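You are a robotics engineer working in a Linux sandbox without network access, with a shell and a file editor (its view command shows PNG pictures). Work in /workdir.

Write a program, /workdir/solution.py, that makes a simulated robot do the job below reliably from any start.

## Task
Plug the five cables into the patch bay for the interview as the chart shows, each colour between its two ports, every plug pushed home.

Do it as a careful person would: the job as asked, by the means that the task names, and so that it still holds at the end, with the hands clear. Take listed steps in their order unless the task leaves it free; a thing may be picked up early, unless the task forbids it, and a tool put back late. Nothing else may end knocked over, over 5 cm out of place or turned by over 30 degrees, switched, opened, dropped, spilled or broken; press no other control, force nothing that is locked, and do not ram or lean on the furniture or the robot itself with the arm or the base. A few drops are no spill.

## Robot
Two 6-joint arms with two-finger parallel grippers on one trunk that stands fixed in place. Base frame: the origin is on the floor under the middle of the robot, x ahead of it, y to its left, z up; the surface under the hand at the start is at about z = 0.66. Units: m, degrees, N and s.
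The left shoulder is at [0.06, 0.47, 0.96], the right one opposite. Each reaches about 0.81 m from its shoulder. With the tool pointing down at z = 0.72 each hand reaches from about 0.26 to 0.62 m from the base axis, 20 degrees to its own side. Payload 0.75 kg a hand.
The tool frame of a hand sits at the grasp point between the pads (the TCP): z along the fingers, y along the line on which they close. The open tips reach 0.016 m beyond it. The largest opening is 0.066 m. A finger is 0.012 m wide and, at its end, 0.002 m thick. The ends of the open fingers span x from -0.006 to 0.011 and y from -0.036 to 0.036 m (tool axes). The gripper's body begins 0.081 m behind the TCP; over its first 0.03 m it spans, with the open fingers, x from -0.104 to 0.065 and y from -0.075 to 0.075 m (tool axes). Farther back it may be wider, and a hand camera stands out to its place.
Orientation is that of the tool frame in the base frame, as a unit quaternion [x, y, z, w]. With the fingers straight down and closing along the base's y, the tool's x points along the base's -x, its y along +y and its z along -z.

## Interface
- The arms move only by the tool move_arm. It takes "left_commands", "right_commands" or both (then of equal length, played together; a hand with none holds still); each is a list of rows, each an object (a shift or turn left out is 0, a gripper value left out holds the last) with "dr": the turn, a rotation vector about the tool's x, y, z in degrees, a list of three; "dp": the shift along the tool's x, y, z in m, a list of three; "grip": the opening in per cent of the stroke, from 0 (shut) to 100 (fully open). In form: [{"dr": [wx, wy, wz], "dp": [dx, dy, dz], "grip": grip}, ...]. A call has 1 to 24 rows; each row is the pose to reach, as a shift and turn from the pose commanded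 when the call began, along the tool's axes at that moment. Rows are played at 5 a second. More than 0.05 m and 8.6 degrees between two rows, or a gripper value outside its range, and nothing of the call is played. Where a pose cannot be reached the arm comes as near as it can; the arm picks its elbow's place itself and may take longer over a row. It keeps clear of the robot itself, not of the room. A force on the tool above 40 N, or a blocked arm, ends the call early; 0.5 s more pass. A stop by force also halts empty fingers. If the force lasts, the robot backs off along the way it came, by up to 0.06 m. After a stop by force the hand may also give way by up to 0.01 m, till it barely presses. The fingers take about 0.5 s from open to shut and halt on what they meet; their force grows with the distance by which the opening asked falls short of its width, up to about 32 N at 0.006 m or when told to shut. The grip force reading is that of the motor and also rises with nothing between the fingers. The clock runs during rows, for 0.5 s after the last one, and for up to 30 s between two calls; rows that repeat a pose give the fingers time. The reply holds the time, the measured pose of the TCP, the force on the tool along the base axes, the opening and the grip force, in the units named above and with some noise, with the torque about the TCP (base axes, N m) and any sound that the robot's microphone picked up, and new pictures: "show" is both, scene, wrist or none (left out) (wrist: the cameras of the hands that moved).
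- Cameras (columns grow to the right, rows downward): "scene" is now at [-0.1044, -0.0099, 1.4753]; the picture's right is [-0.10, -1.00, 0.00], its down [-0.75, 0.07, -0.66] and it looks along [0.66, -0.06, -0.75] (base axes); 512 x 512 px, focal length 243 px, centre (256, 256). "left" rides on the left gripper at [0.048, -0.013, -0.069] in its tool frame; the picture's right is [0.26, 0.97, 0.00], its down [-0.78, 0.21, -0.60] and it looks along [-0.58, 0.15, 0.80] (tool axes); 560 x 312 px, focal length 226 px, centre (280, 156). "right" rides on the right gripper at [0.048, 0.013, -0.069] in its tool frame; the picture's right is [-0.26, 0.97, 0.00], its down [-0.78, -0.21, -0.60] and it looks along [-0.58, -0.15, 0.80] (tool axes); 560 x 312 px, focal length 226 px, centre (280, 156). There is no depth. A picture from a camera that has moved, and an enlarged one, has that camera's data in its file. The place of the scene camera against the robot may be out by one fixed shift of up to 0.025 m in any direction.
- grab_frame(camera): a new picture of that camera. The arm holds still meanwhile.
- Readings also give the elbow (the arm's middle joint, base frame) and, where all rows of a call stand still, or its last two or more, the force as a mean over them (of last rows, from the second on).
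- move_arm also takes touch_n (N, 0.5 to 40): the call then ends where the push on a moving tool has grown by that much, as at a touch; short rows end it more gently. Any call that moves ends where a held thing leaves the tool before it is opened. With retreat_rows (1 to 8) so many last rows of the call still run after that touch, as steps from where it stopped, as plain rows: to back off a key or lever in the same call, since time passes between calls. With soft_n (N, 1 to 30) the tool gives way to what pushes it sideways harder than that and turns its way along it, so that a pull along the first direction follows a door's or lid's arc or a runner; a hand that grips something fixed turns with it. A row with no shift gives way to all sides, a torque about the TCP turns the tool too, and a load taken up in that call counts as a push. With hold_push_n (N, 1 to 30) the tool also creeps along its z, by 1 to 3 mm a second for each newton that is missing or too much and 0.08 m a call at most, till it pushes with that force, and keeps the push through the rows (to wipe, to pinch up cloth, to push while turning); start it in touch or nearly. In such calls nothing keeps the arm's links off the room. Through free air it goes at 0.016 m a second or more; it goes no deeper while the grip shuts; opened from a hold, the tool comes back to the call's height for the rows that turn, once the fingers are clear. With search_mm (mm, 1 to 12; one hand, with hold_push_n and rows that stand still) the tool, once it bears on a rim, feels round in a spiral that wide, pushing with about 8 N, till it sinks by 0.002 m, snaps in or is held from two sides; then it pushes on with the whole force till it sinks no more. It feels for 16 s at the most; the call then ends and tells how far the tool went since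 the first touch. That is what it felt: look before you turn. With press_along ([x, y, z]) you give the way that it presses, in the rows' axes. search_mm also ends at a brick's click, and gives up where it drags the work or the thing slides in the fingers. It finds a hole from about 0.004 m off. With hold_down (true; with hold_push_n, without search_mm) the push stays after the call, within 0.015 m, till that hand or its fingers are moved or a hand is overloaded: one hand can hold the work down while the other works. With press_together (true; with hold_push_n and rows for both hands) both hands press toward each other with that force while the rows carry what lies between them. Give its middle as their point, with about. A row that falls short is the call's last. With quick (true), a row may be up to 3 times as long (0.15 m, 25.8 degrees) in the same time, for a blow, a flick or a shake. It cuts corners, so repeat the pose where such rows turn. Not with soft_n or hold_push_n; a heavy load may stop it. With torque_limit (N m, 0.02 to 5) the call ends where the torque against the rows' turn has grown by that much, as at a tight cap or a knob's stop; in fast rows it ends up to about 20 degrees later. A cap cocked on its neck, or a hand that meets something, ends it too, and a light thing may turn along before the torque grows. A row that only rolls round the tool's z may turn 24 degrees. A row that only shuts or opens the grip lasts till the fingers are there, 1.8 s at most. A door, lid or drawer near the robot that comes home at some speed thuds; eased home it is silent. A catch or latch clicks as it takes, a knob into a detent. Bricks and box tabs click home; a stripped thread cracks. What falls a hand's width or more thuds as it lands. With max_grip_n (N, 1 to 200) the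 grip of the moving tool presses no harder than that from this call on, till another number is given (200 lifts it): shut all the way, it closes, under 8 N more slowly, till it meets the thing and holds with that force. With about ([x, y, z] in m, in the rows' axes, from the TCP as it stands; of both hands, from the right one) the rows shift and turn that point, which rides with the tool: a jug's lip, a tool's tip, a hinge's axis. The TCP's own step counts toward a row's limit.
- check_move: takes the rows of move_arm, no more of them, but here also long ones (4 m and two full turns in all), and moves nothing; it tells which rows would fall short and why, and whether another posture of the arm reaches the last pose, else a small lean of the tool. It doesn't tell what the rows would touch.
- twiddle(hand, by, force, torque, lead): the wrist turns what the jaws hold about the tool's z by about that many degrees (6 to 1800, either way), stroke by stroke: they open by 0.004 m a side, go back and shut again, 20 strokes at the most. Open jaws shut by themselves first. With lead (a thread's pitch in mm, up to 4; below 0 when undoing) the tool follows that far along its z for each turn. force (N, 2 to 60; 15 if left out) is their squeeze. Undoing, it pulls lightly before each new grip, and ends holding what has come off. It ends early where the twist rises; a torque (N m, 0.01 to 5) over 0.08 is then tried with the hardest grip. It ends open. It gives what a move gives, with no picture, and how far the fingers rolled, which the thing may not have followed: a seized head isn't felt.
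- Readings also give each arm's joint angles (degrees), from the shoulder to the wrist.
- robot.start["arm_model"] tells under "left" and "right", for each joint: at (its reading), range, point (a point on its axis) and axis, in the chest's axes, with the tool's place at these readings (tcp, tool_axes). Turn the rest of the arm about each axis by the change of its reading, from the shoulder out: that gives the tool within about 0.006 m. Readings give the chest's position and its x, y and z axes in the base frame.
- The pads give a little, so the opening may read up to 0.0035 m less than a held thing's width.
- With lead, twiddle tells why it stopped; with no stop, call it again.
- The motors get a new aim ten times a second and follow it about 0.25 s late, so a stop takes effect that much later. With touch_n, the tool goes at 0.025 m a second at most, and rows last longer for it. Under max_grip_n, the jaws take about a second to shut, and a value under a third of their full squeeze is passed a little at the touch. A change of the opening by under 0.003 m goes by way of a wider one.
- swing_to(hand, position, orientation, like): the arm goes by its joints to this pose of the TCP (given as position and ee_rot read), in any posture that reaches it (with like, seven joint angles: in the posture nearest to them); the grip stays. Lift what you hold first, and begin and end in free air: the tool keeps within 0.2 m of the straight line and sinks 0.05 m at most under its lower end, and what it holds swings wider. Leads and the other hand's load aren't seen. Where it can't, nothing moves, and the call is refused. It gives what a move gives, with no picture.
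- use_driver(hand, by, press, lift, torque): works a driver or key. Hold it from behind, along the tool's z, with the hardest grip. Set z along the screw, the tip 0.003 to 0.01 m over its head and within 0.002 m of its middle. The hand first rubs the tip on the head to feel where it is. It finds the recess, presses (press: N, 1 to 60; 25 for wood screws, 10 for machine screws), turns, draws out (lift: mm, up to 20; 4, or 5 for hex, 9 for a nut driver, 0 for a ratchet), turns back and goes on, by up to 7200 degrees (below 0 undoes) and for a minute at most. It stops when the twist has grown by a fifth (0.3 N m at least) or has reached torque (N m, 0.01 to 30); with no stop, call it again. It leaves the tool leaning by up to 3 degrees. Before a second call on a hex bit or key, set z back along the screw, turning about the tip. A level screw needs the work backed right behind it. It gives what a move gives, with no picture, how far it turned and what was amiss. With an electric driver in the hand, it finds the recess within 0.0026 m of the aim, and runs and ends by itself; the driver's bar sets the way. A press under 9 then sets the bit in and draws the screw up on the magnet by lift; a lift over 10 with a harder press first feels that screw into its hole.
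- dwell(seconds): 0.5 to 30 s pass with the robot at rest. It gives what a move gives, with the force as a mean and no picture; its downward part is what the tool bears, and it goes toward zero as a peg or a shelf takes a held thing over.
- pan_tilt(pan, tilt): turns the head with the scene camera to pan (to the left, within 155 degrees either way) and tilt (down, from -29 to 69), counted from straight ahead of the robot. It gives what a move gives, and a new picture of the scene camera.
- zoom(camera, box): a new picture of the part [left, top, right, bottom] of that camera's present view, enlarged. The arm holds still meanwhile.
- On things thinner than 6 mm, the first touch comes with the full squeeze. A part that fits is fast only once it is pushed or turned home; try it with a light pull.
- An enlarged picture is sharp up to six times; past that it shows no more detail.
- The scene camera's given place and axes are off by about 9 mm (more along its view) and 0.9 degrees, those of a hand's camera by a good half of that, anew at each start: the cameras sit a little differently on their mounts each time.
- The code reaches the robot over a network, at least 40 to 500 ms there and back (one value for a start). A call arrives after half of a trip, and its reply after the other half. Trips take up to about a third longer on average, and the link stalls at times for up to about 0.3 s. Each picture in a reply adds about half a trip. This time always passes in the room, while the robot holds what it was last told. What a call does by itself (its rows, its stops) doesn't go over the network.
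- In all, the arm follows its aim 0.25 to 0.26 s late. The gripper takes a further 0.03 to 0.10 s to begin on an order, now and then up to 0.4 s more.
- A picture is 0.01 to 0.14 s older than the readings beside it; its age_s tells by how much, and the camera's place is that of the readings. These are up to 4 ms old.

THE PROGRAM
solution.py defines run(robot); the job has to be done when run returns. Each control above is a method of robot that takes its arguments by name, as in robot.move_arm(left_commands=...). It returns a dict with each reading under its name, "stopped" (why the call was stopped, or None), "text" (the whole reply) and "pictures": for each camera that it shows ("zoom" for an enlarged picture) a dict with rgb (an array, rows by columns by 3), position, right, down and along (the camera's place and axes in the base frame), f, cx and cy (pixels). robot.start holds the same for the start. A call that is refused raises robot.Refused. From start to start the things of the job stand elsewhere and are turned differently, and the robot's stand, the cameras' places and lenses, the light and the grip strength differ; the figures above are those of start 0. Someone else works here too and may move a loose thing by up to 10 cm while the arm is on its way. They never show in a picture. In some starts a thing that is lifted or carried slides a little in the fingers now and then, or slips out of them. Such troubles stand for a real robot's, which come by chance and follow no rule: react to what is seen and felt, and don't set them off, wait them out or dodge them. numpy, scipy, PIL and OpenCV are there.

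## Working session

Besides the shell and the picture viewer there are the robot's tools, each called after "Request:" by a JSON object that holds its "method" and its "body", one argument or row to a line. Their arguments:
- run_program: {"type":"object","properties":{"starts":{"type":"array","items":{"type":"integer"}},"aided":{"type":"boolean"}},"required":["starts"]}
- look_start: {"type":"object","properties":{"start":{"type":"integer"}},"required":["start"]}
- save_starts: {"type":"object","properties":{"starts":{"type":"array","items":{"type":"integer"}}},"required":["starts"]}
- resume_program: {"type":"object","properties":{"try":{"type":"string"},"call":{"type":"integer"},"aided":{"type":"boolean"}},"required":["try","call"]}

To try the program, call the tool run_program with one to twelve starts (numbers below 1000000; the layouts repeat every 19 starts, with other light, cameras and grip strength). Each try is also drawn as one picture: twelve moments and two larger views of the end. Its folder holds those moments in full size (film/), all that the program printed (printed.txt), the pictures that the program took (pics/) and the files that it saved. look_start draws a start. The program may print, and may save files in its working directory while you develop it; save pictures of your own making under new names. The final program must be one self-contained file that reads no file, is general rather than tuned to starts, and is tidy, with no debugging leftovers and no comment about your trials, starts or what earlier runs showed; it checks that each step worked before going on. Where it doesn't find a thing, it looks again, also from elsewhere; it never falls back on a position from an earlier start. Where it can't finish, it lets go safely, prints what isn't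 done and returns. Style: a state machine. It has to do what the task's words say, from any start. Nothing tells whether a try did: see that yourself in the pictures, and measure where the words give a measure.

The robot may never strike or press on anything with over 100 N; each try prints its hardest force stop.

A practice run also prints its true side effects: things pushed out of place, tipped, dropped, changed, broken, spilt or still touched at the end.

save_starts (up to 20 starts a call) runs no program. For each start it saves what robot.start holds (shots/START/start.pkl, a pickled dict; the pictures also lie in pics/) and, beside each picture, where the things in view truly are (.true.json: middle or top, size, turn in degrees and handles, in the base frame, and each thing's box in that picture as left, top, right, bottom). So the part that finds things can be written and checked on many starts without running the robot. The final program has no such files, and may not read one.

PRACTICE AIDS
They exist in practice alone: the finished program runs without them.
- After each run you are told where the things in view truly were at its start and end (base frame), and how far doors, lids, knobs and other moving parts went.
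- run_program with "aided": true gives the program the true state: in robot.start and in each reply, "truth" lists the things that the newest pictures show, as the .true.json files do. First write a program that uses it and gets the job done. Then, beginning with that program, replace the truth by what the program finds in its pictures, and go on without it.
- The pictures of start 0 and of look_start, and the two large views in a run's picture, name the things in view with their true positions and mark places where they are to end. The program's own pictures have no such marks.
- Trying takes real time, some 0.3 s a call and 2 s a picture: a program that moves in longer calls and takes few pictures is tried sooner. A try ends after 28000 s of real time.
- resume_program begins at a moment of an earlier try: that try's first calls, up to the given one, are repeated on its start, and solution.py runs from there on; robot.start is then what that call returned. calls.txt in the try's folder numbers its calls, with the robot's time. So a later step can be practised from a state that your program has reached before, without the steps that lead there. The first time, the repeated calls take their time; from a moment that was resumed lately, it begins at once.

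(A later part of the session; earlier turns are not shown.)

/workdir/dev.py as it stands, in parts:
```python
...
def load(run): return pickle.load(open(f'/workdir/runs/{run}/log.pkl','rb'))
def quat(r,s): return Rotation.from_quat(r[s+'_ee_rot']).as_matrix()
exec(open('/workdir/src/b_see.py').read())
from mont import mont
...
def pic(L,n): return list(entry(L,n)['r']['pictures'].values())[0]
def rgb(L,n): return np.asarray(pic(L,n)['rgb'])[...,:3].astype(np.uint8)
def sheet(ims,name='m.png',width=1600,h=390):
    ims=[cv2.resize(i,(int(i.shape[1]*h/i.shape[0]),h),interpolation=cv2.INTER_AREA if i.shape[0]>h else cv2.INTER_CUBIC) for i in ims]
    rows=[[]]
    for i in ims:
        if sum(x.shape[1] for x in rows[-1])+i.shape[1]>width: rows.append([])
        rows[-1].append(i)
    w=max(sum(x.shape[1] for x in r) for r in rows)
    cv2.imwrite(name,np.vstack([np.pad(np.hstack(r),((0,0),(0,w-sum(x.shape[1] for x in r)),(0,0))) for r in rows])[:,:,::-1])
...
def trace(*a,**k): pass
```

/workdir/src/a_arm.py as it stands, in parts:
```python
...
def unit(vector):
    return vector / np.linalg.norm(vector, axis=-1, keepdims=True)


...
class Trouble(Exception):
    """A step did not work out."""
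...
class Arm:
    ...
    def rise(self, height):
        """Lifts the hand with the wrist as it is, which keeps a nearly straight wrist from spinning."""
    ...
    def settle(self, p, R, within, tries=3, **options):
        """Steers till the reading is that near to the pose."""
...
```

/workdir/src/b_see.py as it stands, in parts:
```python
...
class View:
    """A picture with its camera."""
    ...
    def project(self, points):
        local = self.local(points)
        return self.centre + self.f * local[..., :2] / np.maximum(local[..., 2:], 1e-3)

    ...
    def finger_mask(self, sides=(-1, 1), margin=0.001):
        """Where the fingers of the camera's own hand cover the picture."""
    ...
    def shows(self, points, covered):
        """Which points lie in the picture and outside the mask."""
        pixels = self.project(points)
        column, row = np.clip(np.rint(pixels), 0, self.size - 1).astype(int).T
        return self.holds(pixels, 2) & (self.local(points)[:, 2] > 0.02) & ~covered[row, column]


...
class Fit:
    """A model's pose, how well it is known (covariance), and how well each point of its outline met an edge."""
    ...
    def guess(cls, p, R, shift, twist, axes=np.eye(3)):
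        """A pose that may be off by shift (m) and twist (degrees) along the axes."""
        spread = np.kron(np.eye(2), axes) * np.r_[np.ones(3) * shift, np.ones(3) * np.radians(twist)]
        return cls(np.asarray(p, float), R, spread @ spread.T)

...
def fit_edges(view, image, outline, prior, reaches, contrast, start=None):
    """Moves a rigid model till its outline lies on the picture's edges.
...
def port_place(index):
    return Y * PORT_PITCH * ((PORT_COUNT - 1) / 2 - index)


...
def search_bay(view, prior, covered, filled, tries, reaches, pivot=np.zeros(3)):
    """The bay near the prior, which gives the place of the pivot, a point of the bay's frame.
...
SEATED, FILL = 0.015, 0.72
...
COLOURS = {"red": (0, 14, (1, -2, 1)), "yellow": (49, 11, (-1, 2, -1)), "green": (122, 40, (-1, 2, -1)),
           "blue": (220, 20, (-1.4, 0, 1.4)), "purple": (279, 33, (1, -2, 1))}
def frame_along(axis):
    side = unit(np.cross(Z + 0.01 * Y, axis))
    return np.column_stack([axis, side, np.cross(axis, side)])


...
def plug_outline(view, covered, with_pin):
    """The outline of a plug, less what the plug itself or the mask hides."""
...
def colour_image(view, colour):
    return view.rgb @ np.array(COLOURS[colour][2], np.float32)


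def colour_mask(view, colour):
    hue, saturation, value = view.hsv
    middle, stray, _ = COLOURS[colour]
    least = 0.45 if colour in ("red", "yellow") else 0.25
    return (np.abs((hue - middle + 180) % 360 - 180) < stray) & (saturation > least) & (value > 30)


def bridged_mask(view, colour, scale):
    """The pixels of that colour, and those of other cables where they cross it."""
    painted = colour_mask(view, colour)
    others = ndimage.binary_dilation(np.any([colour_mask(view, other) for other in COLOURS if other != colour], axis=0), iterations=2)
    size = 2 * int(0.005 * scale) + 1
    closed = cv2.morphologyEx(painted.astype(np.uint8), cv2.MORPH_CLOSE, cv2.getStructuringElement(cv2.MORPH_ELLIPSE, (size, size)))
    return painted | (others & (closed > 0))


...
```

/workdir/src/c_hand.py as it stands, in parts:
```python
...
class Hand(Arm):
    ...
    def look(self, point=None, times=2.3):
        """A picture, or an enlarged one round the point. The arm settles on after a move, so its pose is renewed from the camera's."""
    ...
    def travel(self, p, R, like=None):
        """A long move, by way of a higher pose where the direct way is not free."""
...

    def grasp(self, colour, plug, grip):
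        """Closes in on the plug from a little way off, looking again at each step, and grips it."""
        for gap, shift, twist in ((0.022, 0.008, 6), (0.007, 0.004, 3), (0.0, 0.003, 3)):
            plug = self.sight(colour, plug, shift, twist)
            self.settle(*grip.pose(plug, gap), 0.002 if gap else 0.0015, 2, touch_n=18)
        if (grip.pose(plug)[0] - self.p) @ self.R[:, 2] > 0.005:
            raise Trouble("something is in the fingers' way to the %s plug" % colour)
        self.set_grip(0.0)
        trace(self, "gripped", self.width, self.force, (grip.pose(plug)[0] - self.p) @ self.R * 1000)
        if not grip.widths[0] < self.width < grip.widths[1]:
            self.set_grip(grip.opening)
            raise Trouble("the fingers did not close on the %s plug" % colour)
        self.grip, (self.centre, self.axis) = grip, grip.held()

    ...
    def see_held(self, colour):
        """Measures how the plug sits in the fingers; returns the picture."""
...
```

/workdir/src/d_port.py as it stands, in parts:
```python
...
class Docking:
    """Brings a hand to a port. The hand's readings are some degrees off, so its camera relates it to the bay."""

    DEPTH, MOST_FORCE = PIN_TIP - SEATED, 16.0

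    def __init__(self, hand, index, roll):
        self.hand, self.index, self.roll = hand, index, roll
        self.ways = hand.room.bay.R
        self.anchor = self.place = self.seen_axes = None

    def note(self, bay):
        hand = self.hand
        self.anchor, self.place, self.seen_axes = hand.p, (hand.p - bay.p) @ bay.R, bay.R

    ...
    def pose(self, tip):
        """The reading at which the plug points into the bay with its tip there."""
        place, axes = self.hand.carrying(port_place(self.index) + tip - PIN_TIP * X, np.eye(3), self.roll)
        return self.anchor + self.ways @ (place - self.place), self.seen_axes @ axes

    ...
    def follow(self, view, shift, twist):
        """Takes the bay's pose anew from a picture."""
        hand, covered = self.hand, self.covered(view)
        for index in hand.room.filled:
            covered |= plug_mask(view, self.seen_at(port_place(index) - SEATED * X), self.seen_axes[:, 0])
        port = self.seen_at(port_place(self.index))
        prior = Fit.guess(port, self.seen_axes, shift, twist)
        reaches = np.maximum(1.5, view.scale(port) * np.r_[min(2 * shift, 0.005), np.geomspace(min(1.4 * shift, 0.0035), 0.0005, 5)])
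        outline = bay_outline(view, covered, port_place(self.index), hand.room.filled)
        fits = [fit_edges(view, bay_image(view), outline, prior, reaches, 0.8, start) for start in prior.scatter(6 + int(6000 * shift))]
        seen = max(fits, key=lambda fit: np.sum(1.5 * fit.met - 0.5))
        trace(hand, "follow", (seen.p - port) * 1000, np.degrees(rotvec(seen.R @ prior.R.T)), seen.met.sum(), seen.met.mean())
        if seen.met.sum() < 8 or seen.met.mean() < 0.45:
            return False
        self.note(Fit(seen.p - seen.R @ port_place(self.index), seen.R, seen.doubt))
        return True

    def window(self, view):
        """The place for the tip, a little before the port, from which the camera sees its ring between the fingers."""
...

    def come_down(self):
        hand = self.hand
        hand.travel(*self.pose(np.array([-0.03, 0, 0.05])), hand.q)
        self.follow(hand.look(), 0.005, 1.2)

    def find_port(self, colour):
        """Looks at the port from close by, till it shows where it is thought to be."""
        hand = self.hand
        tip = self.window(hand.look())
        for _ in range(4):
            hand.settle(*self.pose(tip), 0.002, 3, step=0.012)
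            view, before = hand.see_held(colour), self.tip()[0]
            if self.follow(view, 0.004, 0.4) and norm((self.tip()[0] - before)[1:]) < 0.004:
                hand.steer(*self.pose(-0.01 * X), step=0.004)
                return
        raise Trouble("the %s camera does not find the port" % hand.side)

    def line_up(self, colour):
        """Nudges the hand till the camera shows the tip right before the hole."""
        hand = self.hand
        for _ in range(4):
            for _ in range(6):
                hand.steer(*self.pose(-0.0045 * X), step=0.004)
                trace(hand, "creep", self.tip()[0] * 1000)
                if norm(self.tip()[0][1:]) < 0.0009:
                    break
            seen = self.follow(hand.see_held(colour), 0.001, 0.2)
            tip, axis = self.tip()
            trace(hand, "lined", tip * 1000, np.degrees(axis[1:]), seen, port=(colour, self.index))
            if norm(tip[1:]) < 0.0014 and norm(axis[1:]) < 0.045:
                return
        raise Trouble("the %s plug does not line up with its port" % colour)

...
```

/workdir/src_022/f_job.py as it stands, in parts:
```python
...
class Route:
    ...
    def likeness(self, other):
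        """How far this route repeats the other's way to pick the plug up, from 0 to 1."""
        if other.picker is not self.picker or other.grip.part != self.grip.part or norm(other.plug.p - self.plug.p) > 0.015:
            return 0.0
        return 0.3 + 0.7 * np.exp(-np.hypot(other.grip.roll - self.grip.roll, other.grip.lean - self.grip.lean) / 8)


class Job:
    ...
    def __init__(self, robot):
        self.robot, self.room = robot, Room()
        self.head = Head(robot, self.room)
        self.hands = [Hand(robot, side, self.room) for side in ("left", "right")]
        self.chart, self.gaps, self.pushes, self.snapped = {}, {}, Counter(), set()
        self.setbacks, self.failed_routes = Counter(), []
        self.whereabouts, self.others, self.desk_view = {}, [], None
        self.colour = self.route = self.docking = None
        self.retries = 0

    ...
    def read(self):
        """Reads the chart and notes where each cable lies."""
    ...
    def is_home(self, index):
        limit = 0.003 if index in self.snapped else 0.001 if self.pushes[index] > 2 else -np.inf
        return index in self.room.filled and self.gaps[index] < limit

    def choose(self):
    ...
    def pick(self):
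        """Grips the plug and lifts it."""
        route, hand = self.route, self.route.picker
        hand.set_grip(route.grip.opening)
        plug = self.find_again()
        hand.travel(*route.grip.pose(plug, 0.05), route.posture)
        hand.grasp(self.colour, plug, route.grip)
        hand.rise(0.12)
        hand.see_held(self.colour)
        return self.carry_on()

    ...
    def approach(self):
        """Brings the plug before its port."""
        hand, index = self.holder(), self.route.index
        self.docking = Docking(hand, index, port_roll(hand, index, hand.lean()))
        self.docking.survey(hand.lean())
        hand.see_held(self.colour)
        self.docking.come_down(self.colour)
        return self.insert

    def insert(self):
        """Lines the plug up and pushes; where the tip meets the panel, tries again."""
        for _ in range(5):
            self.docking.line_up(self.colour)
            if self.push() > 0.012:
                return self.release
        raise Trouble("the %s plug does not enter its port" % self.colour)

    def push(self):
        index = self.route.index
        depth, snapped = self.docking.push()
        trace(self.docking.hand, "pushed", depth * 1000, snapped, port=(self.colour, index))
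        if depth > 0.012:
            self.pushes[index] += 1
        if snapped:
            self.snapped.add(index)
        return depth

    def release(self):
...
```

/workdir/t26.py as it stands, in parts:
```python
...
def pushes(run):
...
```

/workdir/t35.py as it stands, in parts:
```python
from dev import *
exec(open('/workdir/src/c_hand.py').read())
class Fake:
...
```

View /workdir/m.png

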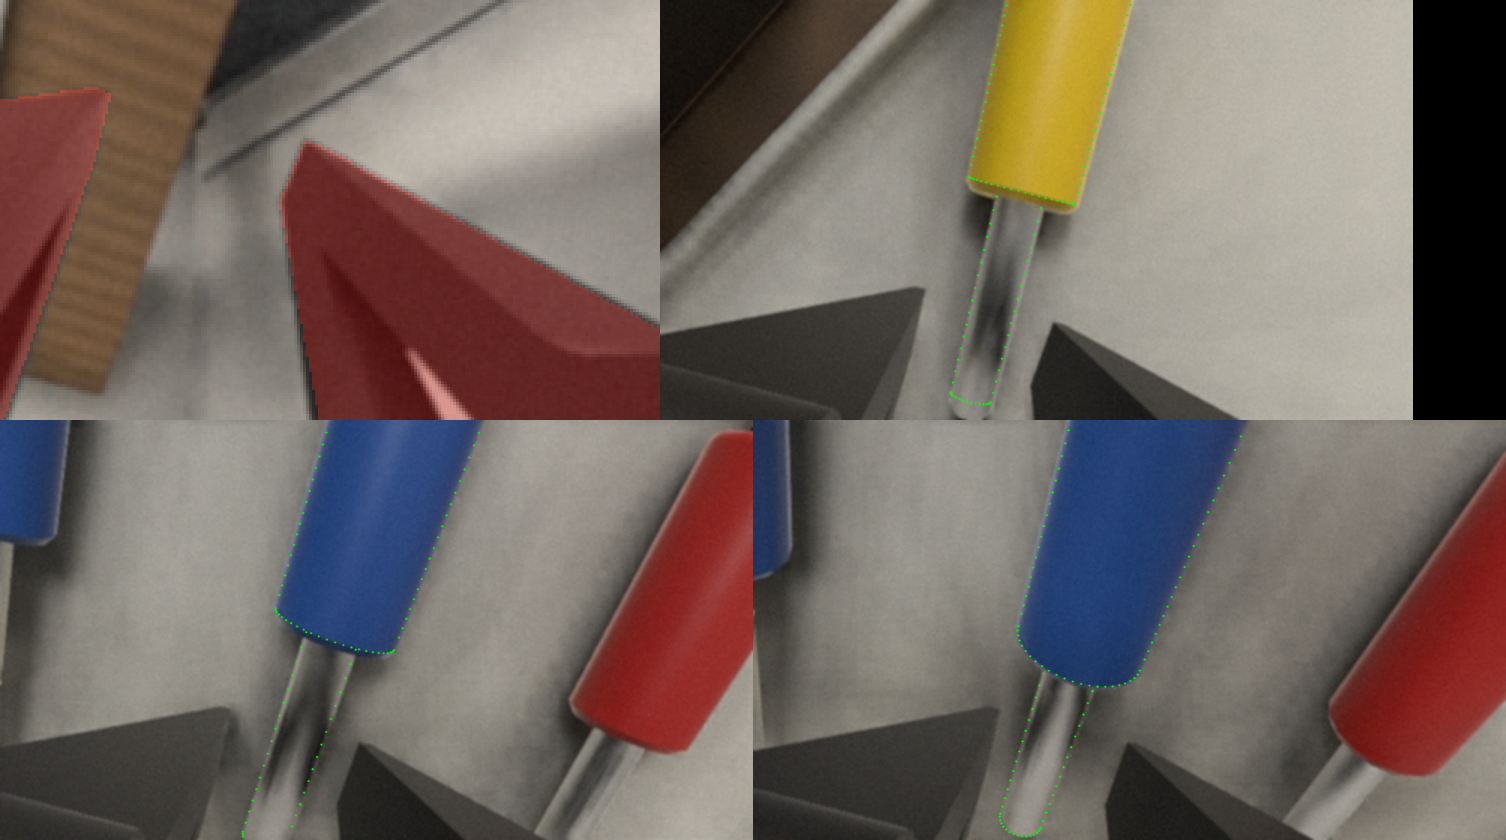

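```bash
cd /workdir; python - <<'E'
p='/workdir/src/d_port.py'; s=open(p).read()
s=s.replace('"""Takes the bay\'s pose anew from a picture."""','"""Takes the bay\'s pose anew from a picture; returns how many edges bore it out."""')
s=s.replace('''            return False
        self.note(Fit(seen.p - seen.R @ port_place(self.index), seen.R, seen.doubt))
        return True
''','''            return 0
        self.note(Fit(seen.p - seen.R @ port_place(self.index), seen.R, seen.doubt))
        return seen.met.sum()
''')
old=s[s.index("    def come_down"):s.index("    def line_up")]
new='''    def come_down(self):
        hand = self.hand
        hand.travel(*self.pose(np.array([-0.03, 0, 0.05])), hand.q)
        if not self.follow(hand.look(), 0.005, 1.2):
            raise Trouble("the bay is not where it was")

    def find_port(self, colour, doubted):
        """Looks at the port from its line; where that leaves a doubt, also from where its whole ring shows."""
        hand, tip = self.hand, -0.018 * X
        for attempt in range(4):
            hand.settle(*self.pose(tip), 0.002, 2, step=0.012)
            view = hand.see_held(colour)
            if self.follow(view, 0.004, 0.4) > 14 and (attempt > 0 or not doubted):
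                hand.settle(*self.pose(-0.011 * X), 0.004, 2, step=0.004)
                return
            tip = self.window(view)
            trace(hand, "window", tip * 1000)
        raise Trouble("the %s camera does not find the port" % hand.side)

'''
s=s.replace(old,new).replace("PIN_TIP - SEATED, 16.0","PIN_TIP - SEATED, 14.0")
open(p,'w').write(s)

p='/workdir/src/f_job.py'; s=open(p).read()
s=s.replace("self.docking.come_down(self.colour)","self.docking.come_down()")
s=s.replace('''        for _ in range(5):
            self.docking.line_up(self.colour)''','''        for attempt in range(4):
            self.docking.find_port(self.colour, attempt > 0)
            self.docking.line_up(self.colour)''')
s=s.replace('''        limit = 0.003 if index in self.snapped else 0.001 if self.pushes[index] > 2 else -np.inf
        return index in self.room.filled and self.gaps[index] < limit
''','''        """Whether the plug snapped in and still shows no gap; the more pushes have not moved it, the less the picture counts."""
        limit = 0.003 + 0.0015 * self.idle_pushes[index] if index in self.snapped else 0.001 if self.idle_pushes[index] > 2 else -np.inf
        return index in self.room.filled and self.gaps[index] < limit
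''')
s=s.replace('''        self.chart, self.gaps, self.pushes, self.snapped = {}, {}, Counter(), set()
''','''        self.chart, self.gaps, self.snapped = {}, {}, set()
        self.pushes, self.idle_pushes = Counter(), Counter()
''')
s=s.replace('''            self.pushes[index] += 1
        if snapped:
            self.snapped.add(index)
''','''            self.pushes[index] += 1
            self.idle_pushes[index] = 0 if snapped else self.idle_pushes[index] + 1
        if snapped:
            self.snapped.add(index)
''')
s=s.replace("hand.grasp(self.colour, plug, route.grip)\n        hand.rise(0.12)","hand.grasp(self.colour, plug, route.grip, 0.0055 + 0.001 * min(self.setbacks[self.colour], 3))\n        hand.rise(0.12)")
open(p,'w').write(s)

p='/workdir/src/c_hand.py'; s=open(p).read()
s=s.replace('''    def grasp(self, colour, plug, grip):
        """Closes in on the plug from a little way off, looking again at each step, and grips it."""''','''    def grasp(self, colour, plug, grip, shortfall=0.005):
        """Closes in on the plug from a little way off, looking again at each step, and grips it."""''')
s=s.replace("@ self.R[:, 2] > 0.005:","@ self.R[:, 2] > shortfall:")
open(p,'w').write(s)

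p='/workdir/src/b_see.py'; s=open(p).read()
s=s.replace('''def bridged_mask(view, colour, scale):
    """The pixels of that colour, and those of other cables where they cross it."""
    painted = colour_mask(view, colour)
    others = ndimage.binary_dilation(np.any([colour_mask(view, other) for other in COLOURS if other != colour], axis=0), iterations=2)
''','''def others_mask(view, colour):
    return ndimage.binary_dilation(np.any([colour_mask(view, other) for other in COLOURS if other != colour], axis=0), iterations=2)


def bridged_mask(view, colour, scale):
    """The pixels of that colour, and those of other cables where they cross it."""
    painted, others = colour_mask(view, colour), others_mask(view, colour)
''')
open(p,'w').write(s)
E
cat > t39.py <<'E'
from dev import *
import re
def gap2(view, bay, index, colour, covered):
    axis = bay.R[:, 0]
    seat = bay.p + bay.R @ port_place(index) - SEATED * axis
    image, outline = colour_image(view, colour), plug_outline(view, covered, False)
    priors = [Fit.guess(seat - gap * axis, bay.R, (0.004, 0.0006, 0.0003), (0.5, 1, 1.5), bay.R) for gap in np.arange(0, 0.025, 0.004)]
    fits=[fit_edges(view, image, outline, prior, (4, 3, 2, 1.5), 12) for prior in priors]
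    return ' '.join('%.1f(%.0f/%d)'%((seat - fit.p) @ axis*1000,fit.met.sum(),len(fit.met)) for fit in fits[:4])
L=load('024_start36'); ims=[]
for n in (955,993,1020,1050):
    v=View(pic(L,n)); prior=Fit.guess(np.array([0.489,-0.108,0.705]),np.eye(3),(0.02,0.012,0.008),(1,1,2),frame_along(unit(np.array([0.489,-0.108,0.705])-v.origin)))
    bay=search_bay(v,prior,v.finger_mask(),set(range(1,11)),20,(8,6,4,3,2,1.5))
    for i,c in ((2,'green'),(1,'purple'),(3,'yellow'),(5,'red')):
        print(n,i,gap2(v,bay,i,c,v.finger_mask()),' | ',gap2(v,bay,i,c,others_mask(v,c)))
    u=v.project(bay.p+bay.R@port_place(3)).astype(int); ims.append(cv2.resize(v.rgb[u[1]-25:u[1]+50,u[0]-75:u[0]+75].astype(np.uint8),None,fx=5,fy=5,interpolation=cv2.INTER_CUBIC))
sheet(ims,h=375)
E
python t39.py
```

```text
955 2 3.1(47/92) 8.9(52/92) 9.1(51/92) 9.3(52/92)  |  0.3(37/46) 3.3(38/44) 8.0(37/43) 10.0(39/53)
955 1 -4.0(48/92) 6.0(40/92) 12.5(32/92) 12.8(31/92)  |  -4.0(48/92) 6.0(40/92) 12.5(32/92) 12.8(31/92)
955 3 1.4(54/92) 1.4(53/92) 7.5(19/92) 11.8(13/92)  |  1.4(51/70) 1.4(51/70) 7.5(19/70) 11.7(14/72)
955 5 1.1(61/92) 1.1(61/92) 6.2(26/92) 8.6(21/92)  |  1.1(54/67) 1.1(54/67) 6.8(21/68) 8.4(17/68)
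993 2 3.0(70/92) 3.0(68/92) 3.0(68/92) 15.0(32/92)  |  0.0(42/49) 3.6(45/52) 4.5(44/52) 15.1(27/60)
993 1 0.5(63/92) 0.6(63/92) 8.3(37/92) 10.4(32/92)  |  0.5(63/92) 0.6(63/92) 8.3(37/92) 10.4(32/92)
993 3 0.7(47/92) 0.8(47/92) 7.0(23/92) 8.3(22/92)  |  0.7(46/69) 0.8(46/69) 7.2(23/74) 8.3(22/74)
993 5 0.5(59/92) 0.6(60/92) 4.6(36/92) 12.7(21/92)  |  0.5(57/63) 0.5(57/63) 4.6(32/62) 12.9(18/63)
1020 2 3.6(65/92) 3.7(65/92) 3.8(65/92) 12.9(32/92)  |  -0.1(44/49) 3.5(46/50) 5.0(46/50) 13.3(29/54)
1020 1 0.9(63/92) 1.0(63/92) 9.9(39/92) 13.2(34/92)  |  0.9(63/92) 1.0(63/92) 9.9(39/92) 13.2(34/92)
1020 3 1.1(53/92) 1.1(52/92) 7.5(25/92) 12.0(19/92)  |  1.1(52/73) 1.1(52/73) 7.5(25/75) 12.0(19/83)
1020 5 0.9(56/92) 0.9(56/92) 7.6(30/92) 8.4(26/92)  |  0.8(53/61) 0.9(52/61) 7.4(26/60) 8.7(23/61)
1050 2 1.8(71/92) 1.8(72/92) 11.6(36/92) 12.1(34/92)  |  2.3(51/62) 2.6(51/63) 11.8(33/70) 12.0(31/69)
1050 1 1.3(59/92) 1.3(59/92) 10.7(33/92) 11.9(31/92)  |  1.3(59/92) 1.3(59/92) 10.7(33/92) 11.9(31/92)
1050 3 1.1(49/92) 1.1(48/92) 4.6(27/92) 11.5(24/92)  |  1.1(49/73) 1.1(48/73) 4.1(29/75) 11.3(24/82)
1050 5 0.9(60/92) 1.0(59/92) 3.1(35/92) 9.5(23/92)  |  0.9(54/70) 0.9(53/69) 3.1(30/71) 9.5(18/69)
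```

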